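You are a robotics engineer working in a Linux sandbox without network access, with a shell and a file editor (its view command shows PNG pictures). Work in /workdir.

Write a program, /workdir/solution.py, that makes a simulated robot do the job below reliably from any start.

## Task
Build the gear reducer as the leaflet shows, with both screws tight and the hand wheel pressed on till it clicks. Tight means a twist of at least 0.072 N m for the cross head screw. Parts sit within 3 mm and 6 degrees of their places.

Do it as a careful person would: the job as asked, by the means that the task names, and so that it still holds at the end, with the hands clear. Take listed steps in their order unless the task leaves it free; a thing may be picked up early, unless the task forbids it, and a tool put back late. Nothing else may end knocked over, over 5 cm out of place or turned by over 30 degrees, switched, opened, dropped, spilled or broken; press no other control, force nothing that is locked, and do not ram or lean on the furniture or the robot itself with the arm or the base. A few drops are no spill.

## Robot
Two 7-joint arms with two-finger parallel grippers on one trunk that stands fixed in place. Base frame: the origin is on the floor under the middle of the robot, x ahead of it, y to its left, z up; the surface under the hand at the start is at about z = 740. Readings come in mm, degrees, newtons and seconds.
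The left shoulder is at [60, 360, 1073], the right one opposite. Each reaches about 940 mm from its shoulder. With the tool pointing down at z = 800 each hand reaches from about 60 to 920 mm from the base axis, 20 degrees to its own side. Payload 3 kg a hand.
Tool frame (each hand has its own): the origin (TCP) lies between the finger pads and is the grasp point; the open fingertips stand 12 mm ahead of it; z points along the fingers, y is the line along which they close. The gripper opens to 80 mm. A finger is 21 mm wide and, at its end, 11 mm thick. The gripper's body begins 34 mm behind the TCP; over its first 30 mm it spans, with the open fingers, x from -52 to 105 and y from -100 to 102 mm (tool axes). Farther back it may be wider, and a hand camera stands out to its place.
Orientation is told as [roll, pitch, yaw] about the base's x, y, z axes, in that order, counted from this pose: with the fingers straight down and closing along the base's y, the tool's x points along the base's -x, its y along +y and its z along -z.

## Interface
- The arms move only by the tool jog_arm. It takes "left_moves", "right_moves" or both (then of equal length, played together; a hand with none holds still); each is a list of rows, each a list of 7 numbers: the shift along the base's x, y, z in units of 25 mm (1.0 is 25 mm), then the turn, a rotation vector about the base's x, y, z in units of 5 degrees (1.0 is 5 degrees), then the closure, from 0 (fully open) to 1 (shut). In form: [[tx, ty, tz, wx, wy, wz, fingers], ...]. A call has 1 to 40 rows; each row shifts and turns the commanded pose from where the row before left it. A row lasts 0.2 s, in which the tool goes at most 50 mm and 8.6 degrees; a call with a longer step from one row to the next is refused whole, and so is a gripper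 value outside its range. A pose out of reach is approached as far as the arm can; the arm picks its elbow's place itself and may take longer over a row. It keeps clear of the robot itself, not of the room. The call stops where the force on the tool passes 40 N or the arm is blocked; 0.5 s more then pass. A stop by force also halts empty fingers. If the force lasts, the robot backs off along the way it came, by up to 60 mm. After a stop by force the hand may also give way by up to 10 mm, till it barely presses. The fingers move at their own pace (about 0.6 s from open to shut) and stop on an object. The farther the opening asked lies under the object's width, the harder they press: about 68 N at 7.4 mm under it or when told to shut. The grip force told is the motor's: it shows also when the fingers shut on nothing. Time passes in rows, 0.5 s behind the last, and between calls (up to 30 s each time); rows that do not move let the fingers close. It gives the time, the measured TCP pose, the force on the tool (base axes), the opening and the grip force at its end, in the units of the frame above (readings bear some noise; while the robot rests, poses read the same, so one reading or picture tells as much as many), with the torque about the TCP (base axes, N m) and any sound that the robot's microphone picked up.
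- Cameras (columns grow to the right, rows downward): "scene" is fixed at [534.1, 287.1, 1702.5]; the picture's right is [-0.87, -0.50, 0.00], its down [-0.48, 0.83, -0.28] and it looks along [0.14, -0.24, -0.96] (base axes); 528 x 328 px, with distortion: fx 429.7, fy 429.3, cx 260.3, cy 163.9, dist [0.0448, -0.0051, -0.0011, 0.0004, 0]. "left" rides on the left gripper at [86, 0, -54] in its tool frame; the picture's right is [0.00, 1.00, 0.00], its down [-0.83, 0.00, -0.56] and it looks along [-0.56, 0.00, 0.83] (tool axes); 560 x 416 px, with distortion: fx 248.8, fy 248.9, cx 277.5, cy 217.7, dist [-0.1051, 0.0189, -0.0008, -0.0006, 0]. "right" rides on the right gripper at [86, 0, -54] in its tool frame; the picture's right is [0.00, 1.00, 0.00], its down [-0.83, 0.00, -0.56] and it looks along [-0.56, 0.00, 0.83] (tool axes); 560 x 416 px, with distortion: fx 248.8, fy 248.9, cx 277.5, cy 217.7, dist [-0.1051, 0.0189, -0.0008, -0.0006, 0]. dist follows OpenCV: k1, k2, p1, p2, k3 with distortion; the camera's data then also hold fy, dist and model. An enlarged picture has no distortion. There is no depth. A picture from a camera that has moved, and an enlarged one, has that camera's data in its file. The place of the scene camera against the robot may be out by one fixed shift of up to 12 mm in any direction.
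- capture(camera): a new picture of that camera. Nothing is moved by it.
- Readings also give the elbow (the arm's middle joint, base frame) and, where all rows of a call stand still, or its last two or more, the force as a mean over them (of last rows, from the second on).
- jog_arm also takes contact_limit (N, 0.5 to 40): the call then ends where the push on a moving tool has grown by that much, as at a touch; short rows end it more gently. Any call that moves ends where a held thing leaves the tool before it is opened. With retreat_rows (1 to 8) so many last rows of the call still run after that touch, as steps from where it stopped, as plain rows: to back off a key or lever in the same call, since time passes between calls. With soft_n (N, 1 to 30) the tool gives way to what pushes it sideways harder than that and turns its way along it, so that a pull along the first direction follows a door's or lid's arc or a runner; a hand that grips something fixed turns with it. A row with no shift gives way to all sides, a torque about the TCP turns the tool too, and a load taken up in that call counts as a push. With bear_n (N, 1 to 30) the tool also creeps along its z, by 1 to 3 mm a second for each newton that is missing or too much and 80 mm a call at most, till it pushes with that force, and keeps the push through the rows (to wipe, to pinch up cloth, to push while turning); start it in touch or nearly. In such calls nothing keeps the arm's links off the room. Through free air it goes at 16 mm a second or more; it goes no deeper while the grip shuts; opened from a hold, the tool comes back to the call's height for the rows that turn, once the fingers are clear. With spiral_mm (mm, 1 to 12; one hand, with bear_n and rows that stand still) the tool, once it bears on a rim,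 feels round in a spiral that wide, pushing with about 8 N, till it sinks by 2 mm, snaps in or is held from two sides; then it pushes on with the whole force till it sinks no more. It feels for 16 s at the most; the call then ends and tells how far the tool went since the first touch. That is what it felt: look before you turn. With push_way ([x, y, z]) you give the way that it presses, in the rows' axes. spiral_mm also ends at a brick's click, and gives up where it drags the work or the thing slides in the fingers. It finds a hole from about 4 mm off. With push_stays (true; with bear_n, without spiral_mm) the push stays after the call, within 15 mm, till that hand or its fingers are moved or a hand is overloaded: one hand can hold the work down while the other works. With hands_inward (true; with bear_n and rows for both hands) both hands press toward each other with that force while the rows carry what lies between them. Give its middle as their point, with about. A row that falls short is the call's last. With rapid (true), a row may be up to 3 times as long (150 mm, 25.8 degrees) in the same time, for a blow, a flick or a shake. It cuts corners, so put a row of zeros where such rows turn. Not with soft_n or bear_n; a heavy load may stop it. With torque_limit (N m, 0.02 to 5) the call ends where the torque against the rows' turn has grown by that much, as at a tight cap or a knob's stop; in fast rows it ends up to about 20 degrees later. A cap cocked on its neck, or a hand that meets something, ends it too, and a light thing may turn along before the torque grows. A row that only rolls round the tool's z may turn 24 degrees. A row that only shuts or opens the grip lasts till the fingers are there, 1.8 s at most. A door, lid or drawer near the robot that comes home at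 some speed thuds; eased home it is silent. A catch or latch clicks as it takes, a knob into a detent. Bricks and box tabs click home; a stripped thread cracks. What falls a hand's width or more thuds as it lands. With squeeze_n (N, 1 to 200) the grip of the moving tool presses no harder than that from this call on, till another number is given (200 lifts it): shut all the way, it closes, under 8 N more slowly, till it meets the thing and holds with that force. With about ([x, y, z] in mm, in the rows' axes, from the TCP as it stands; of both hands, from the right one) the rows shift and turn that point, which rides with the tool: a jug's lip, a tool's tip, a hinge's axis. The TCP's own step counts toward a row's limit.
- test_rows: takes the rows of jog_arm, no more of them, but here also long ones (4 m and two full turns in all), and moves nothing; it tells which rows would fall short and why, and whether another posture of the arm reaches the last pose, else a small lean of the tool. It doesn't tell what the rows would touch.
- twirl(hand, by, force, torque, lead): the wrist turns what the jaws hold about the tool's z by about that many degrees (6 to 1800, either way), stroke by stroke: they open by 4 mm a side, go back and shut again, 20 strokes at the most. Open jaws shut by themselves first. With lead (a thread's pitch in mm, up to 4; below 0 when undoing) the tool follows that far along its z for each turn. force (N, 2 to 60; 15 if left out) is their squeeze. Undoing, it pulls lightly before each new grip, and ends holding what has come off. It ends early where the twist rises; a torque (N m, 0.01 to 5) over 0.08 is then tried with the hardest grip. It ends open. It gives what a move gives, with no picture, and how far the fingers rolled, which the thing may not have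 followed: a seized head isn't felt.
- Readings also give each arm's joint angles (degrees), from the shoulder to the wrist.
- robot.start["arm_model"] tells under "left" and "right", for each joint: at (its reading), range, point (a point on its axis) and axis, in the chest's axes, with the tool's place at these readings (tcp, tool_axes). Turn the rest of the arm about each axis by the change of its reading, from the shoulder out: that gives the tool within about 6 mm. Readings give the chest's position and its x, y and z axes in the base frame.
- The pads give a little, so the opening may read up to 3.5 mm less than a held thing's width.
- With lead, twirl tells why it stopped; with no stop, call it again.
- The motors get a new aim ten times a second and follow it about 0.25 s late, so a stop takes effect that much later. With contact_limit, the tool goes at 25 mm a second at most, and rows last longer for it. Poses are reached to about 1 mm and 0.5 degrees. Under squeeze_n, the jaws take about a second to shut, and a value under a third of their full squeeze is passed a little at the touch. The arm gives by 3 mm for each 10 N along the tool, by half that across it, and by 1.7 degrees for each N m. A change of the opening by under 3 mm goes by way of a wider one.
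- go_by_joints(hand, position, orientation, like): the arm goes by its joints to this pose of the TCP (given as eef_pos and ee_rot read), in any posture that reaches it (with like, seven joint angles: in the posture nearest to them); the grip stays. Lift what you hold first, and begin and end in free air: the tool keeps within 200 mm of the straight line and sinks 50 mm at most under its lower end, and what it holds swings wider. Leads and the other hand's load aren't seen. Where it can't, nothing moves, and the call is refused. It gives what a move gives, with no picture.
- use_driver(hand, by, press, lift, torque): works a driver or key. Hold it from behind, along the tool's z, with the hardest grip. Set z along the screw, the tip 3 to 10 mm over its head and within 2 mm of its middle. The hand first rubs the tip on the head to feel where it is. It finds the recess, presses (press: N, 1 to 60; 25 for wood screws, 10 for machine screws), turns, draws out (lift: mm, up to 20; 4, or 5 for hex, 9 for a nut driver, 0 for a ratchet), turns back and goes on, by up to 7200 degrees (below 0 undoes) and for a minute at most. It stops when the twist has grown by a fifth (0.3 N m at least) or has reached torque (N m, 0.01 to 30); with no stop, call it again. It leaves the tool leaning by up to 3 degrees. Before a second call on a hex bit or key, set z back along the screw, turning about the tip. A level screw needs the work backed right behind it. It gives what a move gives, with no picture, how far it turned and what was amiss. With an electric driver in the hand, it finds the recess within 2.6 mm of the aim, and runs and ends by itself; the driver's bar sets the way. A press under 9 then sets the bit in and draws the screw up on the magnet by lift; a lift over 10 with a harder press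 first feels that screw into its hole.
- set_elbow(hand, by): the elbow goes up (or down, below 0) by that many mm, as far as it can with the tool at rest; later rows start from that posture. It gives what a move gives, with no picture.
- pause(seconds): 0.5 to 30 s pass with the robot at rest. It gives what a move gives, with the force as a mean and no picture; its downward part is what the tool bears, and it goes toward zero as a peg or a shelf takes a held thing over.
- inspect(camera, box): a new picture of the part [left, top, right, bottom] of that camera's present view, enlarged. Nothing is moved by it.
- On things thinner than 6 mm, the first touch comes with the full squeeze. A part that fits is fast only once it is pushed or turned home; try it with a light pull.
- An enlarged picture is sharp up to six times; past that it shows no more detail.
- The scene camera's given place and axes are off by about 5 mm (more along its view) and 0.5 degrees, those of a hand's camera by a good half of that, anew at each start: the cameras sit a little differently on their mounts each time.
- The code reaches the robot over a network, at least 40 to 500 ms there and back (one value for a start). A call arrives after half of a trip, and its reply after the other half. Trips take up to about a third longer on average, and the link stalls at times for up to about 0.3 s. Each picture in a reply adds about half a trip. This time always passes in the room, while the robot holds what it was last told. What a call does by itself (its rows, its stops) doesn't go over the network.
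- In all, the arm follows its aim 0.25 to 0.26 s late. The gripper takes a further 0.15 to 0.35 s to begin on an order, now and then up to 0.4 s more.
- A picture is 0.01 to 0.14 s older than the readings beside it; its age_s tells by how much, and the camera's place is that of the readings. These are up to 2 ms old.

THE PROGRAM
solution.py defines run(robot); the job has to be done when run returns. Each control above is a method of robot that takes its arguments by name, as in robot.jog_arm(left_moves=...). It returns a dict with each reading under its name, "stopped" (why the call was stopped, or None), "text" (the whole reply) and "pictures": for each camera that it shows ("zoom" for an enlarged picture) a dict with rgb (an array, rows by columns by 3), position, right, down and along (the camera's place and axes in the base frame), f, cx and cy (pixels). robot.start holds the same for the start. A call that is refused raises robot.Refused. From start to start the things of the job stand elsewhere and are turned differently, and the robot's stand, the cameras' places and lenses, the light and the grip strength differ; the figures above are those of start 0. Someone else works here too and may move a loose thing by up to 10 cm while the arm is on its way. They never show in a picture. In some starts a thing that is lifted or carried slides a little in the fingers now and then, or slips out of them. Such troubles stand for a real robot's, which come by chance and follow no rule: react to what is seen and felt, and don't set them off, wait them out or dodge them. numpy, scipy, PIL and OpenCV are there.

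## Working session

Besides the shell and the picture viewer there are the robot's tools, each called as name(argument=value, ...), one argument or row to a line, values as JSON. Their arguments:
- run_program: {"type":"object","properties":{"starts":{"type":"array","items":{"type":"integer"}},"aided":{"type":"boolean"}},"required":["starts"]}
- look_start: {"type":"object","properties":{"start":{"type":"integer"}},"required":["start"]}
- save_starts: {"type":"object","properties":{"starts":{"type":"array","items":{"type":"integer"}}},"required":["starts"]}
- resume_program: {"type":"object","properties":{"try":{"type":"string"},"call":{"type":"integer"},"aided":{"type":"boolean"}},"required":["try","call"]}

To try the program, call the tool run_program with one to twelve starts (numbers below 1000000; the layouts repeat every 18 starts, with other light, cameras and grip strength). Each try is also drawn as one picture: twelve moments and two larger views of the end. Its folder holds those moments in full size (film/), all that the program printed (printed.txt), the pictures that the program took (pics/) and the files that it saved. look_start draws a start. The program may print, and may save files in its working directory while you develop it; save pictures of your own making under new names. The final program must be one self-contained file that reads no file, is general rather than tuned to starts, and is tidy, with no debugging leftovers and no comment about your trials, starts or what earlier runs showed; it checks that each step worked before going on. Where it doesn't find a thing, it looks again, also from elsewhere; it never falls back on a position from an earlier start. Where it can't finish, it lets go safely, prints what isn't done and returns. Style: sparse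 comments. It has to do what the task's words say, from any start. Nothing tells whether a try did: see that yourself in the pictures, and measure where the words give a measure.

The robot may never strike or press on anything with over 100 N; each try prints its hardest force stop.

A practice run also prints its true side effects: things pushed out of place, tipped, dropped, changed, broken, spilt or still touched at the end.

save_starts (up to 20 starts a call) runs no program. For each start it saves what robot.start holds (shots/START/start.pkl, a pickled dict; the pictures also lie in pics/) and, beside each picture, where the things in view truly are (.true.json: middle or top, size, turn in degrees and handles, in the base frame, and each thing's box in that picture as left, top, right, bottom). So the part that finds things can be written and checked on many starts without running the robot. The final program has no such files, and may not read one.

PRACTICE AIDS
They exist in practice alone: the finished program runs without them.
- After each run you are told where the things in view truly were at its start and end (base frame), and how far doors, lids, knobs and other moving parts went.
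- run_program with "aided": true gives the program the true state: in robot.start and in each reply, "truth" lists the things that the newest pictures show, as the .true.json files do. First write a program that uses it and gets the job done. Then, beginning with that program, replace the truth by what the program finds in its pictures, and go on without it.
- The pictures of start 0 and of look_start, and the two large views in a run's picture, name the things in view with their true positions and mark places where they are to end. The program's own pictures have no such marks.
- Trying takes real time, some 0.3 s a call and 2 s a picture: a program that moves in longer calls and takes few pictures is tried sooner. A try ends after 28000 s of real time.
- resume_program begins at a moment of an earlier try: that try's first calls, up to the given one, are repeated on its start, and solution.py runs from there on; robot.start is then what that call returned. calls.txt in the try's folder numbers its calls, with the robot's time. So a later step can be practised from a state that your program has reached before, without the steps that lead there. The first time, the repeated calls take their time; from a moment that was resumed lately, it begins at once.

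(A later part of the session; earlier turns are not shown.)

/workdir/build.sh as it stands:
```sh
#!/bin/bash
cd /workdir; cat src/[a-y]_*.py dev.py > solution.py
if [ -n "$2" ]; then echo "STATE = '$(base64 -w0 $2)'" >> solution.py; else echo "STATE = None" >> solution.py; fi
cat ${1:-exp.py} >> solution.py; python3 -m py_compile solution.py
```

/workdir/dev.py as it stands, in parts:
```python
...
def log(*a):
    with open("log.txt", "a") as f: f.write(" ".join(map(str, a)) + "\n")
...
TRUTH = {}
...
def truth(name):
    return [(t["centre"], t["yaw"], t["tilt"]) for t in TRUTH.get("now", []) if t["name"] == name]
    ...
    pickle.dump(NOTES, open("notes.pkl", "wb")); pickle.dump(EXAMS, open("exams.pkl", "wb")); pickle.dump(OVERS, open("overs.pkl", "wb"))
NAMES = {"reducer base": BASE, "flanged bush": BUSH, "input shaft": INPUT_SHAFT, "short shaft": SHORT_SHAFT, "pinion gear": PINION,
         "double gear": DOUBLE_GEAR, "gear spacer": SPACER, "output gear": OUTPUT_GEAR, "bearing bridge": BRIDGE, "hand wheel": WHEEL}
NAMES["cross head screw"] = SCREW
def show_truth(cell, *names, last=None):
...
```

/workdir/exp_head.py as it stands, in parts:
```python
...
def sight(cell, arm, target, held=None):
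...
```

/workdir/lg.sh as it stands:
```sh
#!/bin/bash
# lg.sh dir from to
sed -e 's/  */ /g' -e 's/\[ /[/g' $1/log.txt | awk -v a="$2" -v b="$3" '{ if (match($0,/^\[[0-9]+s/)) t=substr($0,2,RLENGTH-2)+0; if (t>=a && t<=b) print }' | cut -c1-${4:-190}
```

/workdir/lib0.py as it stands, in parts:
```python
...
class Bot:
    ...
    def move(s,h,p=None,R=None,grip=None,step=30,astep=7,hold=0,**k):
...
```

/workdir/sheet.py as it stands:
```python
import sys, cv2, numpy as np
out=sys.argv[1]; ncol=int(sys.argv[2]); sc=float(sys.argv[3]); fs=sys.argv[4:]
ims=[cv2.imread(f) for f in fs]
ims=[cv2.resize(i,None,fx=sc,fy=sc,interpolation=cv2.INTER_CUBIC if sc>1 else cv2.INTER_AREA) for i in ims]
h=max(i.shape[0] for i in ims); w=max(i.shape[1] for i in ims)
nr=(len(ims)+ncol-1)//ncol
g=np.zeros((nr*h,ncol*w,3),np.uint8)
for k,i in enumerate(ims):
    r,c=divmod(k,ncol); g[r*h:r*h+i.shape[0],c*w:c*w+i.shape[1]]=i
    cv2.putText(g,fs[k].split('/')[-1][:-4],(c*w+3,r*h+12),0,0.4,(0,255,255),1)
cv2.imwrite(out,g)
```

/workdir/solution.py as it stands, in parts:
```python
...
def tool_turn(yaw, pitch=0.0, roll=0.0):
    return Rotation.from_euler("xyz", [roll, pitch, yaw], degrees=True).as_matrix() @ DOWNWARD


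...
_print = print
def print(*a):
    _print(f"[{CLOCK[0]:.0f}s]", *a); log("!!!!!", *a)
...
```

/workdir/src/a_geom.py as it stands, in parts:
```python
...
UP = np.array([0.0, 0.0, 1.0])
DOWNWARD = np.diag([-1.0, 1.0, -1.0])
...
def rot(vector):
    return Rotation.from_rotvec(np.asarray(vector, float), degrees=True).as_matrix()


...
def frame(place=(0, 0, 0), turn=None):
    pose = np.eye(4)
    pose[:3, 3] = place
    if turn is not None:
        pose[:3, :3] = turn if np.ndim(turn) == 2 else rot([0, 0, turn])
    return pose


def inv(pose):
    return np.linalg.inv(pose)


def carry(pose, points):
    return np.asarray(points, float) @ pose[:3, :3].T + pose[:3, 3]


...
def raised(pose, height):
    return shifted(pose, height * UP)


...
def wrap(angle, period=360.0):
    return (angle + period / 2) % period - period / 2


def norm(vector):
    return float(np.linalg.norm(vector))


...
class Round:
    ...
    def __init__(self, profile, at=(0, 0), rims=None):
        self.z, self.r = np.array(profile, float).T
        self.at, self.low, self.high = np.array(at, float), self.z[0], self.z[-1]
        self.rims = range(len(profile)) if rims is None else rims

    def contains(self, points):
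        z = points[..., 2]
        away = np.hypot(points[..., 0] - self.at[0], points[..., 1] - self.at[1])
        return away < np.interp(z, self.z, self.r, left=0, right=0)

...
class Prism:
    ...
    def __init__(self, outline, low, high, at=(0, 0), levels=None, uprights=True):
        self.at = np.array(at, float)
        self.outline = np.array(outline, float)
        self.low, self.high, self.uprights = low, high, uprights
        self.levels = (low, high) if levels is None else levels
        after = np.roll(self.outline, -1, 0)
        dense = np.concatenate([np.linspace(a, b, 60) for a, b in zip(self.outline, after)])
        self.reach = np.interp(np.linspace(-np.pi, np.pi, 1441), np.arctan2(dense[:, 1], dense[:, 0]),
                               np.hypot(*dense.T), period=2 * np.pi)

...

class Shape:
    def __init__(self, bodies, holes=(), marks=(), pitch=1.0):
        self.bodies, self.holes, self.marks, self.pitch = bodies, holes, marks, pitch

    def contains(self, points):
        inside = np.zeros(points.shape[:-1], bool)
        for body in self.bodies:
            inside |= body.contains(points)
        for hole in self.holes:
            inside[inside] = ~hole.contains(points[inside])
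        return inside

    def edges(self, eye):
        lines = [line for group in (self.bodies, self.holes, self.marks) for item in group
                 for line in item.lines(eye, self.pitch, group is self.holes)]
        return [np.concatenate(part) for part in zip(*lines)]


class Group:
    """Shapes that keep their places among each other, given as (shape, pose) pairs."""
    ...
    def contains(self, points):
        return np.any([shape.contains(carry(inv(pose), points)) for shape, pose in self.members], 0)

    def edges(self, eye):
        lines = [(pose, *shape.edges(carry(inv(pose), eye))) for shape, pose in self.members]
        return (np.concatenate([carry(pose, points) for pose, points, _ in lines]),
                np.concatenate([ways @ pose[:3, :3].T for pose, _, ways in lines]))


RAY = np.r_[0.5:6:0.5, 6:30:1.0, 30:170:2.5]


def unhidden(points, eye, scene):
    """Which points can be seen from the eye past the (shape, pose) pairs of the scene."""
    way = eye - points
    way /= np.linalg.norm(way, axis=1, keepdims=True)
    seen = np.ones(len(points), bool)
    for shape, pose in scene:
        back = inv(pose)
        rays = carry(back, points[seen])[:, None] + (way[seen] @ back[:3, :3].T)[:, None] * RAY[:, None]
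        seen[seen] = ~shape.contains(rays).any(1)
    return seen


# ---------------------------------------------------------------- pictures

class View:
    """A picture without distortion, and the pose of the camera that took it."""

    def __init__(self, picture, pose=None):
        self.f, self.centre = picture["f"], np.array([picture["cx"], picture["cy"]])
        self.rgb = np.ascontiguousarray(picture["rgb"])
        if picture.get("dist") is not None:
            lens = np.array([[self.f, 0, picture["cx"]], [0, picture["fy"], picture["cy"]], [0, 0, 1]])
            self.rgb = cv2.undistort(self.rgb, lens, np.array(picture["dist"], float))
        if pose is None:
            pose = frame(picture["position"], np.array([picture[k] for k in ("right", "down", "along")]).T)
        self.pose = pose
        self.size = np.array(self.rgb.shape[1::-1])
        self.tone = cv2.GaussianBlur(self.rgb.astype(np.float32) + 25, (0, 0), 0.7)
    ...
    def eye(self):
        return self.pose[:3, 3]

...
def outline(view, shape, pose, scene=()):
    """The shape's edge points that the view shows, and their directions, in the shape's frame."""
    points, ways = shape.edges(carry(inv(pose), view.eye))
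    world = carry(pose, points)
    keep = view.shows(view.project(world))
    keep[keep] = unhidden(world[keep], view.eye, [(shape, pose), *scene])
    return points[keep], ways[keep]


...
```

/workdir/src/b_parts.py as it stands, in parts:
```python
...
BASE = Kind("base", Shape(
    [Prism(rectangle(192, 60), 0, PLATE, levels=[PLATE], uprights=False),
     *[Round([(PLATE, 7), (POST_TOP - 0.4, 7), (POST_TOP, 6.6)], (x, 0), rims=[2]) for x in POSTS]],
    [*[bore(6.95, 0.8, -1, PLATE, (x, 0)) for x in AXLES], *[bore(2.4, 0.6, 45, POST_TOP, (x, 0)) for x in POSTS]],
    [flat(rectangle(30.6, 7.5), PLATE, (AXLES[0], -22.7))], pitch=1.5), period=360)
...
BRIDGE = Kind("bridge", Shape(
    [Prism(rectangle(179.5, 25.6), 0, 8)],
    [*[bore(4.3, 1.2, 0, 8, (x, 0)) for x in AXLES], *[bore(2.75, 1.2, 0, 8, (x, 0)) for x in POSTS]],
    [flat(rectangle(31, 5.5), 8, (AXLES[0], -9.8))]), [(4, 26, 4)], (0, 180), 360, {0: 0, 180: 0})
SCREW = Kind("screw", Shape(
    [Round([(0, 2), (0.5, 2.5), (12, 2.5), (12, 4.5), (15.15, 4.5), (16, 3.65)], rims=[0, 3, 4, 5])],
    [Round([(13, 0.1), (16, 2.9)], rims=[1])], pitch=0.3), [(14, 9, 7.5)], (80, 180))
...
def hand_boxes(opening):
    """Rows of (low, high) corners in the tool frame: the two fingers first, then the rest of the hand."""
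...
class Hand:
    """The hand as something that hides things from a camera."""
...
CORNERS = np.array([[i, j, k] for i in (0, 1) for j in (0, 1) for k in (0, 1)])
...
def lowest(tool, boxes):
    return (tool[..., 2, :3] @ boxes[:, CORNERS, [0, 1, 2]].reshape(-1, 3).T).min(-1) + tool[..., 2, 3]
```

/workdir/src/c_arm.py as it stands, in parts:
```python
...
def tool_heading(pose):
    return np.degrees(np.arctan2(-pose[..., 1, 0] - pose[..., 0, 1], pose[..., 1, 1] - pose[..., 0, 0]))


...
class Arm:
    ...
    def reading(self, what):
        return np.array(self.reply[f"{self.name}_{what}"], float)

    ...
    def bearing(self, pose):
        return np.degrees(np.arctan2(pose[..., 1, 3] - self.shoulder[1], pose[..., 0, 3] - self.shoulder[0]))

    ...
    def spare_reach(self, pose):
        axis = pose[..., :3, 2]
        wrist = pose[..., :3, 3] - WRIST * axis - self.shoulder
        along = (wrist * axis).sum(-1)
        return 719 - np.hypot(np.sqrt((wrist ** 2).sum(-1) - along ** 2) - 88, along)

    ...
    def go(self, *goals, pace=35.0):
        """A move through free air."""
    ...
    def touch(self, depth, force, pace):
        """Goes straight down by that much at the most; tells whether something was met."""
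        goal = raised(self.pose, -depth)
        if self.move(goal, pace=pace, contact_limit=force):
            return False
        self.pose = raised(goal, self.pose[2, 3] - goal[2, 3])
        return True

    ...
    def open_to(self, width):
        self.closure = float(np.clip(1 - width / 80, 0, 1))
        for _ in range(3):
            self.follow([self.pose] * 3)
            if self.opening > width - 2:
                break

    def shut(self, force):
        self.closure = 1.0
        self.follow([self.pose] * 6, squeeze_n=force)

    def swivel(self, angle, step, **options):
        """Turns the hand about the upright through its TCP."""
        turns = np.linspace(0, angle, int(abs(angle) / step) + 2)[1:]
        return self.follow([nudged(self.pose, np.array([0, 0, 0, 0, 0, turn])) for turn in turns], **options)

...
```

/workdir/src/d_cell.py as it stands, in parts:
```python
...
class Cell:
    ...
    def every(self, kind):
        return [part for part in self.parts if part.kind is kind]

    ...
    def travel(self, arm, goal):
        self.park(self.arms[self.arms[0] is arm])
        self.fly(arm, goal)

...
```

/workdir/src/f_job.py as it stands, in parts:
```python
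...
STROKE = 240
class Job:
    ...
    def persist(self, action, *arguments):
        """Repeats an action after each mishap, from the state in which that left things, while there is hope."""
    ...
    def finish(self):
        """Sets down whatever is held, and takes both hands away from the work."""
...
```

```bash
cd /workdir && grep -il "crack" runs/*/log.txt runs/*/printed.txt 2>/dev/null | head; grep -h "leant" runs/*/log.txt | sed 's/.*> //; s/[0-9]* N/N/g' | cut -c1-80| sort | uniq -c; grep -l "leant" runs/*/log.txt; grep -l "twirl\|squeeze_n=\|shut(" runs/0[01]*/solution.py | wc -l; for d in runs/0*; do n=$(grep -c twirl $d/calls.txt 2>/dev/null); [ "$n" != 0 ] && echo -n "$d:$n "; done; echo; cat exp_tail.py | head -70
```

```text
      1 the left forearm leant on something, up to N
      2 the left forearm leant on something, up to N | hardest press of base, trunk or a
runs/033_start206/log.txt
13
runs/019_start9:6 runs/020_start9:6 runs/022_start9:1 runs/026_start0:6 runs/026_start16:7 runs/026_start2:11 runs/026_start6:20 runs/026_start9:14 

def assembly(cell):
    return Group([(BASE.shape, np.eye(4)), *[(p.kind.shape, p.local) for p in cell.parts if p.host]])

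def sight(cell, arm, target, held=None):
    base = cell.base
    view = arm.look(target, 100)
    shape = assembly(cell)
    scene = [(Hand(arm.opening), arm.pose)] + ([held] if held else [])
    s, pose = search(view, shape, [base.pose], 6, scene)[0]
    f = fit([view], shape, pose, [3, 3, 1, 0.3, 0.3, 1], scene, 1.5)
    note("base", s, f.support, difference(f.pose, base.pose), f.spread, view=view, items=[(shape, f.pose)], scene=scene)
    spot = carry(inv(base.pose), target)
    level = frame(turn=yaw_of(f.pose))
    base.pose = shifted(level, carry(f.pose, spot) - carry(level, spot))

def gauge(cell, arm, part, held=None, span=6):
    kind = part.kind
    view = arm.look(part.middle, kind.size + 6)
    scene = cell.scene(arm, part.middle, [part]) + ([held] if held else [])
    score, pose = search(view, kind.shape, [part.pose @ frame(turn=t) for t in (np.arange(-span, span + 1, 1.5) if kind.period else [0])], 2.5, scene)[0]
    f = fit([view], kind.shape, pose, [2, 2, 1, 0.5, 0.5, 4], scene, 1.0, kind.middle)
    d = difference(f.pose, part.pose)
    note("gauge", kind.name, score, f.support, d, "yaw", yaw_of(f.pose), f.spread, view=view, items=[(kind.shape, f.pose)], scene=scene)
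    if kind.period:
        part.local = part.local @ frame(turn=d[5])


def state(arm, goal, label):
    note(label, "off", difference(arm.measured(), goal), "force", arm.reading("force"), arm.reading("torque"))
    return difference(arm.measured(), goal)[2]

def sink(arm, goal, force=5, rows=8):
    for k in range(5):
        arm.bear(force, rows)
        short = state(arm, goal, "bear")
        if short < 1.5 or arm.reading("force")[2] > 0.6 * force:
            break
    return short

def put(cell, part, local, turns, entry, mate=None, view=True, short_by=0):
    base = cell.base
    arm, hold, turn = cell.pick(part, base.pose @ local, turns)
    local = local @ frame(turn=turn)
    part.local = None
    cell.travel(arm, raised(base.pose @ local @ hold, entry + 10), held_box(part.kind, hold))
    hold = cell.in_hand(arm, part, hold)
    held = (part.kind.shape, arm.pose @ inv(hold))
    sight(cell, arm, (base.pose @ local)[:3, 3] + min(entry, 20) * UP, held)
    goal = base.pose @ local @ hold
    if mate:
        gauge(cell, arm, mate[0], held)
    arm.go(raised(goal, entry + 1.5), pace=4)
    if mate:
        gear, count, phase, own_count, own_phase = mate
        way = np.degrees(np.arctan2(*(local[:2, 3] - gear.local[:2, 3])[::-1]))
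        u = (way - yaw_of(gear.local)) * count / 360 - phase + (way + 180 - yaw_of(local)) * own_count / 360 - own_phase
        swing = wrap(u - 0.5, 1) * 360 / own_count
        ok = arm.move(raised(goal, 15), pace=4, contact_limit=8, soft_n=1); state(arm, goal, f"hex {ok} swing {swing:.1f}")
        local = local @ frame(turn=swing); goal = base.pose @ local @ hold
        arm.go(raised(goal, 12), pace=4)
    short = sink(arm, goal, 5, 10 if mate else 8 + entry // 3)
    if short > 3 + short_by:
        cell.in_hand(arm, part, hold); sight(cell, arm, (base.pose @ local)[:3, 3], (part.kind.shape, arm.pose @ inv(hold)))
        checkpoint(cell, "stuck"); raise Trouble("stuck")
    arm.open_to(part.kind.width + 6)
    arm.go(raised(arm.pose, 45), pace=15)
    part.host, part.local = base, local
    note("placed yaw", yaw_of(base.pose @ local))
    gauge(cell, arm, part)
```

```bash
cd /workdir && cp solution.py /tmp/old_solution.py && python3 - <<'EOF'
p='src/a_geom.py'; s=open(p).read()
s=s.replace('''        self.rims = range(len(profile)) if rims is None else rims
''','''        self.rims = range(len(profile)) if rims is None else rims
        self.box = np.array([[*self.at - self.r.max(), self.low], [*self.at + self.r.max(), self.high]])
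''')
s=s.replace('''        self.levels = (low, high) if levels is None else levels
''','''        self.levels = (low, high) if levels is None else levels
        self.box = np.array([[*self.at + self.outline.min(0), low], [*self.at + self.outline.max(0), high]])
''')
s=s.replace('''class Shape:
    def __init__(self, bodies, holes=(), marks=(), pitch=1.0):
        self.bodies, self.holes, self.marks, self.pitch = bodies, holes, marks, pitch

    def contains(self, points):
        inside = np.zeros(points.shape[:-1], bool)
        for body in self.bodies:
            inside |= body.contains(points)
        for hole in self.holes:
            inside[inside] = ~hole.contains(points[inside])
        return inside
''','''RAY = np.r_[0.5:6:0.5, 6:30:1.0, 30:170:2.5]


def crossing(box, points, ways):
    """How far from its point each ray enters the box and leaves it."""
    first, second = (box[:, :, None] - points.T) / (ways.T + 1e-12)
    return np.minimum(first, second).max(0).clip(RAY[0]), np.maximum(first, second).min(0).clip(max=RAY[-1])


class Shape:
    def __init__(self, bodies, holes=(), marks=(), pitch=1.0):
        self.bodies, self.holes, self.marks, self.pitch = bodies, holes, marks, pitch

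    def contains(self, points, bodies=None):
        inside = np.any([body.contains(points) for body in bodies or self.bodies], 0)
        for hole in self.holes:
            inside[inside] = ~hole.contains(points[inside])
        return inside

    def hides(self, points, ways):
        hidden = np.zeros(len(points), bool)
        for body in self.bodies:
            enter, leave = crossing(body.box, points, ways)
            rays = np.flatnonzero((enter < leave) & ~hidden)
            if len(rays):
                ray, step = np.nonzero((RAY >= enter[rays, None]) & (RAY <= leave[rays, None]))
                rays = rays[ray]
                hidden[rays[self.contains(points[rays] + ways[rays] * RAY[step, None], [body])]] = True
        return hidden
''')
s=s.replace('''        return np.any([shape.contains(carry(inv(pose), points)) for shape, pose in self.members], 0)

''','''        return np.any([shape.contains(carry(inv(pose), points)) for shape, pose in self.members], 0)

    def hides(self, points, ways):
        hidden = np.zeros(len(points), bool)
        for shape, pose in self.members:
            hidden[~hidden] = shape.hides(carry(inv(pose), points[~hidden]), ways[~hidden] @ pose[:3, :3])
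        return hidden

''')
a=s.index("RAY = np.r_[0.5:6:0.5, 6:30:1.0, 30:170:2.5]\n\n\ndef unhidden"); b=s.index("# ---------------------------------------------------------------- pictures")
s=s[:a]+s[b:]
s=s.replace('''    keep[keep] = unhidden(world[keep], view.eye, [(shape, pose), *scene])
''','''    sights = view.eye - world[keep]
    sights /= np.linalg.norm(sights, axis=1, keepdims=True)
    keep[keep] = ~Group([(shape, pose), *scene]).hides(world[keep], sights)
''')
open(p,'w').write(s)
p='src/b_parts.py'; s=open(p).read()
s=s.replace('''    def contains(self, points):
        return np.any([((points > low) & (points < high)).all(-1) for low, high in self.boxes], 0)
''','''    def hides(self, points, ways):
        return np.any([np.less(*crossing(box, points, ways)) for box in self.boxes], 0)
''')
s=s.replace('''    return (tool[..., 2, :3] @ boxes[:, CORNERS, [0, 1, 2]].reshape(-1, 3).T).min(-1) + tool[..., 2, 3]''',
'''    up, middles, halves = tool[..., 2, :3], boxes.mean(1), np.ptp(boxes, axis=1) / 2
    return (up @ middles.T - np.abs(up) @ halves.T).min(-1) + tool[..., 2, 3]''')
open(p,'w').write(s)
EOF
./build.sh exp0.py && cp /tmp/old_solution.py old_solution.py && cat > t32.py <<'EOF'
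import time, numpy as np, resource, tracemalloc
import solution as N, old_solution as O
print(resource.getrusage(0).ru_maxrss/1024,'MB')
res=[]
for M in (O,N):
    seats=[(M.BUSH,x,4.6) for x in M.AXLES]+[(M.INPUT_SHAFT,-46.3,9.3),(M.SHORT_SHAFT,-6,9.3),(M.SHORT_SHAFT,34.3,9.3),(M.DOUBLE_GEAR,-6,21.3),(M.PINION,-46.3,21.3),(M.SPACER,34.3,21.3),(M.OUTPUT_GEAR,34.3,34.8),(M.BRIDGE,0,59)]
    G=M.Group([(M.BASE.shape,np.eye(4))]+[(k.shape,M.frame([x,0,z])) for k,x,z in seats])
    tool=M.frame([700,0,850],M.tool_turn(20)); v=M.View(dict(rgb=np.zeros((416,560,3)),f=300,cx=280,cy=208),tool@M.MOUNT)
    tracemalloc.start(); t=time.time()
    p,w=M.outline(v,G,M.frame([700,10,740],-80),[(M.Hand(20),tool)])
    t=time.time()-t; pk=tracemalloc.get_traced_memory()[1]/1e6; tracemalloc.stop()
    t=time.time(); M.outline(v,G,M.frame([700,10,740],-80),[(M.Hand(20),tool)]); t=time.time()-t
    t2=time.time(); q,_=M.outline(v,M.SCREW.shape,M.frame([700,10,790],-80),[(M.Hand(20),tool),(M.BASE.shape,M.frame([700,10,740],-80))]); t2=time.time()-t2
    M._print(len(p),t,pk,len(q),t2, M.lowest(M.frame([1,2,3],M.rot([20,130,40])),M.hand_boxes(20)))
EOF
OMP_NUM_THREADS=1 python3 t32.py; grep -n "unhidden" src/*.py *.py | grep -v "solution.py\|lib0" | head
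```

```text
93.56640625 MB
2194 1.4148290157318115 91.818781 344 0.017542362213134766 -55.829348575031375
2196 0.1410534381866455 4.654624 344 0.003366708755493164 -55.82934857503138
dv.py:35:    from a_geom import fit,across,nearest_edges,carry,nudged,unhidden,inv
dv.py:42:            keep=v.shows(v.project(w)); keep[keep]=unhidden(w[keep],v.eye,[(sh,T),*scene])
```

```bash
cd /workdir && cat > exp5.py <<'EOF'
def _run(robot):
    import resource
    job = Job(robot); cell = job.cell; base = cell.base
    log({k: v for k, v in os.environ.items() if "THREAD" in k}, cv2.getNumThreads())
    job.persist(job.prepare)
    bridge = cell.every(BRIDGE)[0]; first, second = cell.every(SCREW)
    for p in (bridge, first, second): job.persist(job.build_in, p)
    job.persist(job.start_screw, first)
    job.persist(job.tighten, second)
    screw = second
    arm = max(cell.arms, key=lambda arm: min(arm.spare_reach(frame(screw.middle, DOWNWARD)), 60) + arm.pose[0, 3] / 100)
    heading = arm.bearing(screw.pose) - 45 * arm.side + STROKE / 2
    def yaw():
        robot.capture(camera=arm.name)
        t = [t for t in TRUTH.get("now", []) if t["name"] == "cross head screw" and norm(np.subtract(t["centre"], screw.middle)[:2]) < 15]
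        b = truth("reducer base")
        return (t[0]["yaw"], t[0]["centre"][2], b and b[0][1]) if t else None
    for squeeze, limits in ((20, (.04, .06, .08, .1, .12)), (35, (.08, .1, .12, .14, .17)), (50, (.1, .13, .16, .2, .24)), (200, (.1, .13, .16, .2, .25)), (200, (.2, .25, .3, .4, .5))):
        arm.closure = 1 - 15 / 80
        cell.travel(arm, frame(screw.middle + 46 * UP, tool_turn(heading)))
        job.eyes.sight(arm, carry(screw.local, 12 * UP), [screw])
        out = [f"before {yaw()}"]
        arm.go(frame(screw.middle + 24 * UP, tool_turn(heading)), pace=10)
        arm.touch(14, 3, 2); arm.move(raised(arm.pose, 1.8)); arm.shut(squeeze); arm.move(raised(arm.pose, -0.5))
        out.append(f"grip {arm.reading('grasp_force')} {arm.opening}")
        for limit in limits:
            h = tool_heading(arm.pose)
            arm.swivel(-45, 3, torque_limit=limit)
            st = arm.reply["stopped"] or ""
            out.append(f"\n    {limit}: {wrap(h - tool_heading(arm.pose)):.0f}{'*' if 'torque' in st else st[:30]} T {arm.reading('torque')[2]} o {arm.opening} {yaw()} {arm.heard}")
        arm.open_to(15); arm.move(raised(arm.pose, 6), raised(arm.pose, 35), pace=15)
        print(squeeze, *out, f"\n    after {yaw()}")
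    print("rss", resource.getrusage(0).ru_maxrss / 1024)
    job.finish()
EOF
./build.sh exp5.py
```

```text
(no output)
```

run_program(
  starts=[203,206,200],
  aided=true,
)

```text
start 203: the program ran to its end; ended at 600 s after 294 calls; force stops 0; side effects: none; picture: runs/034_start203/film.png
truly, at the start (base frame, mm): reducer base middle [658.0, 81.0, 769.0], turned -61.0 degrees; flanged bush middle [686.0, 245.0, 748.0], turned -112.0 degrees; input shaft middle [845.0, 404.0, 783.0], turned -94.0 degrees; flanged bush middle [758.0, 241.0, 748.0], turned -75.0 degrees; short shaft middle [842.0, 361.0, 774.0], turned -94.0 degrees; flanged bush middle [721.0, 341.0, 748.0], turned -80.0 degrees; short shaft middle [839.0, 318.0, 774.0], turned -94.0 degrees; pinion gear middle [580.0, 215.0, 757.0], turned -67.0 degrees; double gear middle [628.0, 315.0, 757.0], turned -78.0 degrees; gear spacer middle [679.0, -83.0, 747.0], turned -99.0 degrees; output gear middle [669.0, -207.0, 751.0], turned -89.0 degrees; bearing bridge middle [805.0, 81.0, 758.0], turned -98.0 degrees; cross head screw middle [836.0, 275.0, 757.0], turned -94.0 degrees; cross head screw middle [833.0, 232.0, 757.0], turned -94.0 degrees; hand wheel middle [733.0, -139.0, 749.0], turned -127.0 degrees; cross screwdriver middle [683.0, -337.0, 755.0], turned -29.0 degrees
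truly, at the end (base frame, mm): reducer base middle [678.0, 89.0, 769.0], turned -75.0 degrees; flanged bush middle [686.0, 245.0, 748.0], turned -112.0 degrees; input shaft middle [845.0, 404.0, 783.0], turned -94.0 degrees; flanged bush middle [758.0, 241.0, 748.0], turned -75.0 degrees; short shaft middle [842.0, 361.0, 774.0], turned -94.0 degrees; flanged bush middle [721.0, 341.0, 748.0], turned -80.0 degrees; short shaft middle [839.0, 318.0, 774.0], turned -94.0 degrees; pinion gear middle [580.0, 215.0, 757.0], turned -67.0 degrees; double gear middle [628.0, 315.0, 757.0], turned -78.0 degrees; gear spacer middle [679.0, -83.0, 747.0], turned -99.0 degrees; output gear middle [669.0, -207.0, 751.0], turned -89.0 degrees; bearing bridge middle [678.0, 89.0, 803.0], turned -76.0 degrees; cross head screw middle [658.0, 166.0, 804.0], turned -2.0 degrees; cross head screw middle [698.0, 11.0, 803.0], turned -179.0 degrees; hand wheel middle [733.0, -139.0, 749.0], turned -127.0 degrees; cross screwdriver middle [683.0, -337.0, 755.0], turned -29.0 degrees
[451s] 20 before (-141.0, 803.0, -60.0) grip 40.8 7.4 
    0.04: 34* T -0.03 o 7.7 (-141.0, 803.0, -60.0)  
    0.06: 2* T 0.04 o 7.7 (-141.0, 803.0, -60.0)  
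    0.08: 45 T 0.05 o 7.3 (-142.0, 803.0, -60.0)  
    0.1: 45 T -0.03 o 7.2 (-142.0, 803.0, -60.0)  
    0.12: 4* T 0.03 o 7.2 (-143.0, 803.0, -60.0)  
    after (-143.0, 803.0, -60.0)
[480s] 35 before (-143.0, 803.0, -60.0) grip 51.5 7.2 
    0.08: 1* T -0.02 o 7.2 (-143.0, 803.0, -60.0)  
    0.1: 1* T -0.04 o 7.4 (-141.0, 803.0, -60.0)  
    0.12: 4* T -0.02 o 7.4 (-140.0, 803.0, -60.0)  
    0.14: 2* T 0.04 o 7.4 (-140.0, 803.0, -60.0)  
    0.17: 42* T 0.05 o 7.3 (-151.0, 803.0, -61.0)  
    after (-151.0, 803.0, -61.0)
[520s] 50 before (-151.0, 803.0, -61.0) grip 56.8 7.3 
    0.1: 45 T 0.01 o 7.4 (-151.0, 803.0, -61.0)  
    0.13: 45 T 0.01 o 7.4 (-151.0, 803.0, -61.0)  
    0.16: 45 T 0.07 o 7.4 (-152.0, 803.0, -61.0)  
    0.2: 45 T 0.12 o 7.4 (-152.0, 803.0, -60.0)  
    0.24: 45 T -0.03 o 7.4 (-153.0, 803.0, -60.0)  
    after (-153.0, 803.0, -60.0)
[551s] 200 before (-153.0, 803.0, -60.0) grip 67.9 6.7 
    0.1: 1* T 0.03 o 6.7 (-153.0, 803.0, -60.0)  
    0.13: 1* T -0.11 o 6.7 (-153.0, 803.0, -60.0)  
    0.16: 1* T -0.02 o 6.7 (-153.0, 803.0, -60.0)  
    0.2: 1* T 0.06 o 6.7 (-154.0, 803.0, -60.0)  
    0.25: 45 T 0.04 o 7.1 (-156.0, 803.0, -61.0)  
    after (-156.0, 803.0, -61.0)
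[594s] 200 before (-156.0, 803.0, -61.0) grip 67.5 7.1 
    0.2: 45 T 0.0 o 7.0 (-160.0, 803.0, -62.0)  
    0.25: 45 T 0.02 o 5.9 (-172.0, 803.0, -71.0)  
    0.3: 45 T 0.1 o 7.0 (-173.0, 803.0, -70.0)  
    0.4: 45 T 0.01 o 6.0 (-174.0, 803.0, -70.0)  
    0.5: 45 T 0.02 o 7.4 (-179.0, 803.0, -75.0)  
    after (-179.0, 803.0, -75.0)
[594s] rss 352.66796875

start 206: the program crashed; ended at 756 s after 278 calls; force stops 0; side effects: none; picture: runs/034_start206/film.png
truly, at the start (base frame, mm): reducer base middle [645.0, 55.0, 769.0], turned -92.0 degrees; flanged bush middle [857.0, 81.0, 748.0], turned -121.0 degrees; input shaft middle [824.0, 347.0, 783.0], turned -96.0 degrees; flanged bush middle [658.0, 258.0, 748.0], turned -96.0 degrees; short shaft middle [820.0, 304.0, 774.0], turned -96.0 degrees; flanged bush middle [716.0, 269.0, 748.0], turned -108.0 degrees; short shaft middle [815.0, 261.0, 774.0], turned -96.0 degrees; pinion gear middle [598.0, 242.0, 757.0], turned -69.0 degrees; double gear middle [595.0, 327.0, 757.0], turned -105.0 degrees; gear spacer middle [594.0, -121.0, 747.0], turned -124.0 degrees; output gear middle [679.0, -186.0, 751.0], turned -75.0 degrees; bearing bridge middle [780.0, -27.0, 758.0], turned -69.0 degrees; hand wheel middle [810.0, -163.0, 749.0], turned -101.0 degrees; bridge rest middle [780.0, -27.0, 747.0], turned -69.0 degrees; cross screwdriver middle [678.0, -351.0, 755.0], turned 13.0 degrees
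truly, at the end (base frame, mm): reducer base middle [644.0, 55.0, 769.0], turned -92.0 degrees; flanged bush middle [857.0, 81.0, 748.0], turned -121.0 degrees; input shaft middle [824.0, 346.0, 783.0], turned -96.0 degrees; flanged bush middle [658.0, 258.0, 748.0], turned -96.0 degrees; short shaft middle [820.0, 304.0, 774.0], turned -96.0 degrees; flanged bush middle [716.0, 269.0, 748.0], turned -108.0 degrees; short shaft middle [815.0, 261.0, 774.0], turned -96.0 degrees; pinion gear middle [598.0, 242.0, 757.0], turned -69.0 degrees; double gear middle [595.0, 327.0, 757.0], turned -105.0 degrees; gear spacer middle [594.0, -121.0, 747.0], turned -124.0 degrees; output gear middle [679.0, -186.0, 751.0], turned -75.0 degrees; bearing bridge middle [643.0, 54.0, 803.0], turned -92.0 degrees; cross head screw middle [641.0, -25.0, 806.0], turned -148.0 degrees; cross head screw middle [662.0, 395.0, 748.0], turned -77.0 degrees; hand wheel middle [810.0, -163.0, 749.0], turned -101.0 degrees; shaft holder middle [815.0, 262.0, 748.0], turned -96.0 degrees
[139s] Trying again: the screw does not sit in the fingers as it should.
[339s] Trying again: there is no way to take the screw.
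[544s] Trying again: there is no way to take the screw.
[650s] Trying again: the screw is not where it was.
[712s] Trying again: the fingers have no proper hold of the screw.
[723s] Trying again: the fingers have no proper hold of the screw.
[734s] Trying again: the fingers have no proper hold of the screw.
[745s] Trying again: the fingers have no proper hold of the screw.
Traceback (most recent call last):
  File "solution.py", line 1927, in run
    _run(Spy(robot))
    ~~~~^^^^^^^^^^^^
  File "solution.py", line 1938, in _run
    job.persist(job.start_screw, first)
    ~~~~~~~~~~~^^^^^^^^^^^^^^^^^^^^^^^^
  File "solution.py", line 1521, in persist
    return action(*arguments)
  File "solution.py", line 1753, in start_screw
    if self.turn_screw(screw, 4)[1] > 2.4:
       ~~~~~~~~~~~~~~~^^^^^^^^^^
  File "solution.py", line 1785, in turn_screw
    raise Trouble("the fingers have no proper hold of the screw")
<run_path>.Trouble: the fingers have no proper hold of the screw

start 200: the program ran to its end; ended at 700 s after 320 calls; force stops 0; side effects: none; picture: runs/034_start200/film.png
truly, at the start (base frame, mm): reducer base middle [653.0, 52.0, 769.0], turned -69.0 degrees; flanged bush middle [867.0, 102.0, 748.0], turned -91.0 degrees; input shaft middle [781.0, 325.0, 783.0], turned -89.0 degrees; flanged bush middle [855.0, 218.0, 748.0], turned -123.0 degrees; short shaft middle [782.0, 282.0, 774.0], turned -89.0 degrees; flanged bush middle [602.0, 365.0, 748.0], turned -69.0 degrees; short shaft middle [782.0, 239.0, 774.0], turned -89.0 degrees; pinion gear middle [662.0, 241.0, 757.0], turned -84.0 degrees; double gear middle [612.0, 305.0, 757.0], turned -88.0 degrees; gear spacer middle [656.0, -151.0, 747.0], turned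 -77.0 degrees; output gear middle [589.0, -187.0, 751.0], turned -95.0 degrees; bearing bridge middle [848.0, -44.0, 758.0], turned -93.0 degrees; cross head screw middle [782.0, 196.0, 757.0], turned -89.0 degrees; hand wheel middle [708.0, -164.0, 749.0], turned -55.0 degrees; shaft holder middle [782.0, 240.0, 748.0], turned -89.0 degrees; bridge rest middle [848.0, -44.0, 747.0], turned -93.0 degrees
truly, at the end (base frame, mm): reducer base middle [654.0, 54.0, 769.0], turned -74.0 degrees; flanged bush middle [867.0, 102.0, 748.0], turned -91.0 degrees; input shaft middle [781.0, 325.0, 783.0], turned -90.0 degrees; flanged bush middle [855.0, 218.0, 748.0], turned -123.0 degrees; short shaft middle [781.0, 282.0, 774.0], turned -90.0 degrees; flanged bush middle [602.0, 365.0, 748.0], turned -69.0 degrees; short shaft middle [782.0, 239.0, 774.0], turned -90.0 degrees; pinion gear middle [662.0, 241.0, 757.0], turned -84.0 degrees; double gear middle [612.0, 305.0, 757.0], turned -88.0 degrees; gear spacer middle [656.0, -151.0, 747.0], turned -77.0 degrees; output gear middle [589.0, -187.0, 751.0], turned -95.0 degrees; bearing bridge middle [654.0, 53.0, 803.0], turned -74.0 degrees; cross head screw middle [632.0, 130.0, 804.0], turned -22.0 degrees; cross head screw middle [676.0, -23.0, 803.0], turned -167.0 degrees; hand wheel middle [708.0, -164.0, 749.0], turned -55.0 degrees
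[544s] 20 before (-138.0, 803.0, -68.0) grip 44.5 7.6 
    0.04: 2* T -0.02 o 7.6 (-138.0, 803.0, -68.0)  
    0.06: 4* T -0.01 o 7.6 (-138.0, 803.0, -68.0)  
    0.08: 25* T 0.03 o 7.2 (-138.0, 803.0, -68.0)  
    0.1: 4* T 0.01 o 7.2 (-138.0, 803.0, -68.0)  
    0.12: 45 T 0.04 o 7.1 (-139.0, 803.0, -68.0)  
    after (-139.0, 803.0, -68.0)
[574s] 35 before (-139.0, 803.0, -68.0) grip 46.9 7.6 
    0.08: 1* T -0.03 o 7.6 (-138.0, 803.0, -68.0)  
    0.1: 1* T -0.02 o 7.6 (-137.0, 803.0, -68.0)  
    0.12: 2* T 0.01 o 7.6 (-138.0, 803.0, -68.0)  
    0.14: 2* T -0.05 o 7.6 (-138.0, 803.0, -68.0)  
    0.17: 34* T 0.01 o 7.7 (-144.0, 803.0, -68.0)  
    after (-144.0, 803.0, -68.0)
[606s] 50 before (-144.0, 803.0, -68.0) grip 52.5 7.1 
    0.1: 1* T -0.01 o 7.4 (-142.0, 803.0, -68.0)  
    0.13: 3* T -0.04 o 7.4 (-140.0, 803.0, -68.0)  
    0.16: 3* T -0.05 o 7.4 (-141.0, 803.0, -68.0)  
    0.2: 34* T 0.05 o 7.3 (-147.0, 803.0, -68.0)  
    0.24: 45 T 0.04 o 7.1 (-152.0, 803.0, -69.0)  
    after (-153.0, 803.0, -69.0)
[647s] 200 before (-153.0, 803.0, -69.0) grip 61.4 7.2 
    0.1: 45 T 0.07 o 7.0 (-153.0, 803.0, -69.0)  
    0.13: 41* T 0.05 o 6.9 (-154.0, 803.0, -69.0)  
    0.16: 45 T -0.02 o 7.0 (-154.0, 803.0, -68.0)  
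    0.2: 9* T 0.05 o 7.5 (-155.0, 803.0, -69.0)  
    0.25: 45 T 0.15 o 6.9 (-159.0, 803.0, -71.0)  
    after (-159.0, 803.0, -71.0)
[693s] 200 before (-159.0, 803.0, -71.0) grip 61.6 7.0 
    0.2: 45 T -0.01 o 7.0 (-160.0, 803.0, -71.0)  
    0.25: 45 T 0.09 o 6.9 (-161.0, 803.0, -71.0)  
    0.3: 45 T 0.0 o 6.9 (-162.0, 803.0, -71.0)  
    0.4: 45 T 0.06 o 7.3 (-165.0, 803.0, -73.0)  
    0.5: 45 T 0.02 o 6.9 (-167.0, 803.0, -74.0)  
    after (-167.0, 803.0, -74.0)
[693s] rss 335.140625
```

```bash
cd /workdir && head -2 runs/034_start206/log.txt | cut -c1-300; ./lg.sh runs/034_start206 90 760 190 | grep -v "suspect\|made out\|examine\|^ truth \[" | cut -c1-170 | head -90
```

```text
{'OPENBLAS_NUM_THREADS': '1', 'OMP_NUM_THREADS': '1'} 2
[3s #3] n000 calibrate left 0.88 [-0.31  2.1  -2.44  0.04  0.01 -0.13]
[94s #52] gripped 7.60 [-0.4 -0.5 -0.5] -0.26
[99s #55] n020 in hand screw 0.94 [1.16 0.08 -0.83 -0.04 -1.37 0. ]
[99s #56] n021 base 0.75 [0.48 -0.25 -1.01 1.05 0.27 0.26]
[104s #58] bear 5 [1.25 -1.28 -1.02 -0.14 -0.5 -0.02] [0. 0.6 5.2]
[106s #60] n022 in hand screw 0.86 [1.44 -0.05 -1.03 0.32 1.87 0. ]
[106s #60] landed [1.86 -1.08 0.94 -1.17 -1.35 -0.02]
[109s #63] n023 base 0.67 [-0.57 0.01 -2.85 0.59 0.03 -0.27]
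[109s #63] n024 lift screw 0.74 1.50 [-0.02 0.17 1.09 -0.79 0.3 0.13]
 truth reducer base [644.0, 54.0, 769.0] foot/top [740.0, 799.0] yaw -92.0 tilt 0
 truth cross head screw [647.0, 133.0, 806.0] foot/top [798.0, 814.0] yaw -141.0 tilt 0
[112s #65] n025 locate screw 0.91 [1.93 -3.26 0.74 0.02 0.03 -0.02]
[113s #66] pick screw left 34.49 [0.02 0.03 0. ] 29.86 [0. 0. 7.5] 14.00 0.03
[118s #69] gripped 7.50 [0.4 0.6 0.9] 0.78
[123s #72] n026 in hand screw 0.45 [-2.32 0.05 0.62 0.3 -15.89 -0.01]
[123s #73] n027 in hand screw 0.47 [-2.26 0.05 -1. 0.18 -8.32 -0.04]
[123s #73] set down 7.51 [660. 396. 740.] 0.00
!!!!! Trying again: the screw does not sit in the fingers as it should.
!!!!! Trying again: there is no way to take the screw.
!!!!! Trying again: there is no way to take the screw.
[650s #209] n082 locate screw 0.26 [9.72 -1.51 0.2 0.52 1.84 -1.69]
!!!!! Trying again: the screw is not where it was.
[677s #218] n085 locate screw 0.92 [0.91 0.52 -1.07 2.63 -1.14 -0.59]
[678s #219] pick screw left -3.97 [0.11 2.94 0. ] 166.99 [0. 0. 7.5] 14.00 2.94
[683s #222] gripped 7.50 [0.1 0.9 0.1] -0.16
[687s #225] n086 in hand screw 0.95 [-1.87 0.02 2.57 -1.81 -2.78 -0.05]
[687s #226] n087 base 0.63 [-0.71 1.66 0.31 0.59 -0.08 0.41]
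[692s #228] bear 5 [-0.32 -0.55 -0.17 -0.05 -0.27 0.02] [-1.2 -0.1 5.6]
[694s #230] n088 in hand screw 0.92 [0.39 0. -0.3 -0.25 0.55 -0.03]
[694s #230] landed [0.41 -0.78 1.66 -0.22 0.31 0.02]
[697s #233] n089 base 0.75 [-0.2 -0.33 2.02 0.69 0.05 -0.29]
[697s #233] n090 lift screw 0.75 1.50 [0.17 0.58 0.4 -1.07 0.7 0.34]
 truth reducer base [644.0, 55.0, 769.0] foot/top [740.0, 799.0] yaw -92.0 tilt 0
 truth cross head screw [641.0, -25.0, 806.0] foot/top [798.0, 814.0] yaw -148.0 tilt 0
[701s #235] n091 base 0.71 [1.87 2.63 -0.5 0.62 0.24 0.04]
 <jog_arm #238> stopped in row 6 (left hand): the force on the tool changed by as much as was asked; the commanded pose now lies on the row's line, as far along as the to
 at [648.9, 136.5, 820.2] [0.1, 0.2, 53.8] F [-0.6, 0.4, 0.2] T [0.0, 0.0, -0.05] 14.7
!!!!! Trying again: the fingers have no proper hold of the screw.
[712s #244] n092 base 0.68 [-2.07 0.18 -1.24 0.6 -0.02 -0.06]
 <jog_arm #247> stopped in row 5 (left hand): the force on the tool changed by as much as was asked; the commanded pose now lies on the row's line, as far along as the to
 at [646.5, 135.2, 818.3] [0.1, -0.4, 54.2] F [0.1, 0.8, 0.9] T [-0.01, 0.0, 0.01] 15.0
!!!!! Trying again: the fingers have no proper hold of the screw.
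[723s #253] n093 base 0.73 [0.17 1.05 -1.19 0.73 0.4 0.17]
 <jog_arm #256> stopped in row 5 (left hand): the force on the tool changed by as much as was asked; the commanded pose now lies on the row's line, as far along as the to
 at [646.8, 134.3, 818.4] [-0.1, 0.1, 53.8] F [0.4, 0.3, 0.0] T [0.02, -0.01, 0.01] 15.1
!!!!! Trying again: the fingers have no proper hold of the screw.
[734s #262] n094 base 0.72 [-1.15 0.44 -0.67 0.59 0.34 -0.03]
 <jog_arm #265> stopped in row 5 (left hand): the force on the tool changed by as much as was asked; the commanded pose now lies on the row's line, as far along as the to
 at [646.1, 134.0, 819.6] [-0.1, 0.1, 54.3] F [0.2, -0.9, 0.1] T [0.02, -0.02, 0.0] 15.1
!!!!! Trying again: the fingers have no proper hold of the screw.
[746s #271] n095 base 0.73 [0.88 1.24 0.07 0.46 0.38 -0.05]
 <jog_arm #274> stopped in row 5 (left hand): the force on the tool changed by as much as was asked; the commanded pose now lies on the row's line, as far along as the to
 at [648.0, 136.3, 819.9] [0.0, -0.2, 54.0] F [0.2, 0.2, 0.9] T [0.02, -0.02, -0.07] 15.0
```

```bash
cd /workdir && ./lg.sh runs/034_start206 123 690 190 | grep -v "suspect\|^ truth \[\]" | grep -v "^\[[0-9]*s #[0-9]*\] n[0-9]*[02468] examine" | cut -c1-150 | head -90; cd runs/034_start206; ls n026.jpg; cd ../..; python3 sheet.py pics/a.png 3 0.7 runs/034_start206/n0{25,26,27}.jpg runs/033_start206/n{090,093,098}.jpg
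```

```text
[123s #72] n026 in hand screw 0.45 [-2.32 0.05 0.62 0.3 -15.89 -0.01]
[123s #73] n027 in hand screw 0.47 [-2.26 0.05 -1. 0.18 -8.32 -0.04]
[123s #73] set down 7.51 [660. 396. 740.] 0.00
!!!!! Trying again: the screw does not sit in the fingers as it should.
[148s #84] made out screw [(2, 0.6, 635, 23), (0, 0.57, 635, 23), (1, 0.55, 665, 16), (11, 0.46, 525, 169)]
[148s #84] n029 examine 0 screw - [666.25 395.08 755. ]
 truth [([662.0, 395.0, 748.0], -77.0, 0)]
[166s #90] made out screw [(9, 0.59, 260, 76), (3, 0.52, 263, 75), (0, 0.49, 309, 76), (2, 0.46, 292, 172)]
[166s #90] n031 examine 1 screw - [647.54 134.64 755. ]
 truth [([647.0, 133.0, 806.0], -141.0, 0)]
[186s #94] made out screw [(11, 0.41, 148, 169), (7, 0.37, 628, 99), (1, 0.36, 542, 131), (4, 0.36, 372, 40)]
[186s #94] n033 examine 2 screw - [645.79 80.67 755. ]
 truth [([647.0, 133.0, 806.0], -141.0, 0)]
[206s #98] made out screw [(9, 0.46, 626, 53), (12, 0.45, 567, 21), (13, 0.45, 385, 156), (10, 0.43, 347, 76)]
[206s #98] n035 examine 3 screw - [644.05 26.7 755. ]
[226s #102] made out screw [(10, 0.56, 416, 93), (7, 0.47, 522, 74), (2, 0.35, 694, 87), (15, 0.33, 551, 119)]
[226s #102] n037 examine 4 screw - [642.31 -27.28 755. ]
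[254s #109] made out screw [(12, 0.42, 385, 6), (11, 0.4, 501, 82), (4, 0.4, 499, 82), (0, 0.26, 593, 66)]
[254s #109] n039 examine 5 screw - [673.12 41.03 755. ]
[278s #115] made out screw [(1, 0.48, 456, 105), (12, 0.44, 631, 93), (8, 0.33, 205, 151), (13, 0.29, 424, 104)]
[278s #115] n041 examine 6 screw - [649.44 60.9 755. ]
[297s #119] made out screw [(6, 0.44, 445, 149), (0, 0.43, 625, 45), (2, 0.42, 526, 17), (3, 0.4, 147, 124)]
[297s #119] n043 examine 7 screw - [616.72 19.89 755. ]
[318s #123] made out screw [(6, 0.51, 409, 67), (2, 0.53, 201, 174), (0, 0.49, 388, 65), (13, 0.43, 374, 150)]
[318s #123] n045 examine 8 screw - [821.89 344.56 755. ]
[339s #127] made out screw [(4, 0.62, 389, 66), (11, 0.58, 422, 68), (3, 0.53, 385, 66), (2, 0.5, 424, 11)]
[339s #127] n047 examine 9 screw 0.62 [846.47 300.55 746.91] 65.57
!!!!! Trying again: there is no way to take the screw.
[365s #133] made out screw [(11, 0.54, 327, 7), (0, 0.49, 345, 162), (4, 0.44, 408, 84), (7, 0.4, 258, 10)]
[365s #133] n049 examine 10 screw - [673.67 50.07 755. ]
[381s #137] made out screw [(9, 0.57, 533, 161), (0, 0.54, 628, 16), (6, 0.47, 518, 149), (11, 0.45, 521, 162)]
[381s #137] n051 examine 11 screw - [663.83 398.21 755. ]
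 truth [([662.0, 395.0, 748.0], -77.0, 0)]
[391s #141] made out screw [(5, 0.51, 361, 91), (12, 0.46, 418, 80), (10, 0.47, 318, 112), (2, 0.41, 627, 18)]
[391s #141] n053 examine 12 screw - [615.67 243.18 755. ]
[406s #147] made out screw [(8, 0.41, 381, 108), (3, 0.43, 149, 60), (13, 0.38, 274, 163), (1, 0.38, 205, 121)]
[406s #147] n055 examine 13 screw - [630.95 41.53 755. ]
[421s #151] made out screw [(7, 0.4, 592, 32), (6, 0.37, 543, 23), (13, 0.36, 437, 151), (12, 0.35, 540, 24)]
[421s #151] n057 examine 14 screw - [672.64 28. 755. ]
[440s #155] made out screw [(0, 0.56, 601, 65), (3, 0.58, 373, 67), (4, 0.51, 536, 63), (12, 0.5, 355, 30)]
[440s #155] n059 examine 15 screw - [839.23 301.3 755. ]
[461s #159] made out screw [(13, 0.61, 417, 72), (2, 0.56, 262, 79), (6, 0.52, 345, 75), (9, 0.49, 372, 75)]
[461s #159] n061 examine 16 screw - [647.54 134.64 755. ]
 truth [([647.0, 133.0, 806.0], -141.0, 0)]
[476s #163] made out screw [(2, 0.51, 511, 114), (6, 0.53, 97, 124), (7, 0.47, 210, 156), (9, 0.38, 474, 116)]
[476s #163] n063 examine 17 screw - [645.79 80.67 755. ]
 truth [([647.0, 133.0, 806.0], -141.0, 0)]
[493s #167] made out screw [(13, 0.42, 694, 83), (3, 0.35, 636, 113), (10, 0.34, 333, 121), (15, 0.3, 665, 65)]
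[493s #167] n065 examine 18 screw - [642.31 -27.28 755. ]
[514s #175] made out screw [(3, 0.47, 189, 41), (0, 0.45, 300, 27), (1, 0.45, 239, 43), (2, 0.47, 158, 35)]
[514s #175] n067 examine 19 screw - [646.48 15.66 755. ]
[529s #179] made out screw [(2, 0.42, 606, 46), (1, 0.4, 535, 25), (11, 0.39, 462, 140), (0, 0.39, 304, 25)]
[529s #179] n069 examine 20 screw - [652.38 58.36 755. ]
[544s #183] made out screw [(1, 0.72, 432, 65), (0, 0.6, 394, 66), (10, 0.55, 382, 68), (2, 0.54, 405, 67)]
[544s #183] n071 examine 21 screw 0.72 [843.11 260.45 740.29] 65.01
!!!!! Trying again: there is no way to take the screw.
[566s #189] made out screw [(1, 0.42, 592, 37), (0, 0.38, 625, 21), (9, 0.37, 535, 149), (4, 0.35, 593, 20)]
[566s #189] n073 examine 22 screw - [672.06 3.03 755. ]
[582s #193] made out screw [(0, 0.44, 514, 69), (3, 0.43, 526, 20), (11, 0.43, 501, 21), (5, 0.4, 568, 22)]
[582s #193] n075 examine 23 screw - [673.83 73.7 755. ]
 truth [([647.0, 133.0, 806.0], -141.0, 0)]
[597s #197] made out screw [(3, 0.49, 316, 165), (9, 0.47, 255, 167), (2, 0.45, 187, 25), (6, 0.43, 258, 167)]
[597s #197] n077 examine 24 screw - [673.41 48.27 755. ]
[616s #203] made out screw [(13, 0.54, 543, 75), (7, 0.5, 579, 29), (0, 0.37, 369, 170), (9, 0.37, 328, 158)]
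[616s #203] n079 examine 25 screw - [671.98 133.83 755. ]
 truth [([647.0, 133.0, 806.0], -141.0, 0)]
[631s #207] made out screw [(1, 0.67, 524, 65), (4, 0.55, 491, 66), (0, 0.46, 354, 67), (10, 0.45, 460, 42)]
[631s #207] n081 examine 26 screw 0.67 [822.7 259.38 785.12] 64.51
[650s #209] n082 locate screw 0.26 [9.72 -1.51 0.2 0.52 1.84 -1.69]
!!!!! Trying again: the screw is not where it was.
[663s #216] made out screw [(1, 0.77, 555, 5), (7, 0.77, 559, 6), (11, 0.5, 593, 117), (12, 0.47, 525, 26)]
[663s #216] n083 examine 27 screw 0.77 [644.8 133.8 807.73] 4.80
 truth [([647.0, 133.0, 806.0], -141.0, 0)]
[677s #218] n085 locate screw 0.92 [0.91 0.52 -1.07 2.63 -1.14 -0.59]
[678s #219] pick screw left -3.97 [0.11 2.94 0. ] 166.99 [0. 0. 7.5] 14.00 2.94
[683s #222] gripped 7.50 [0.1 0.9 0.1] -0.16
[687s #225] n086 in hand screw 0.95 [-1.87 0.02 2.57 -1.81 -2.78 -0.05]
[687s #226] n087 base 0.63 [-0.71 1.66 0.31 0.59 -0.08 0.41]
n026.jpg
```

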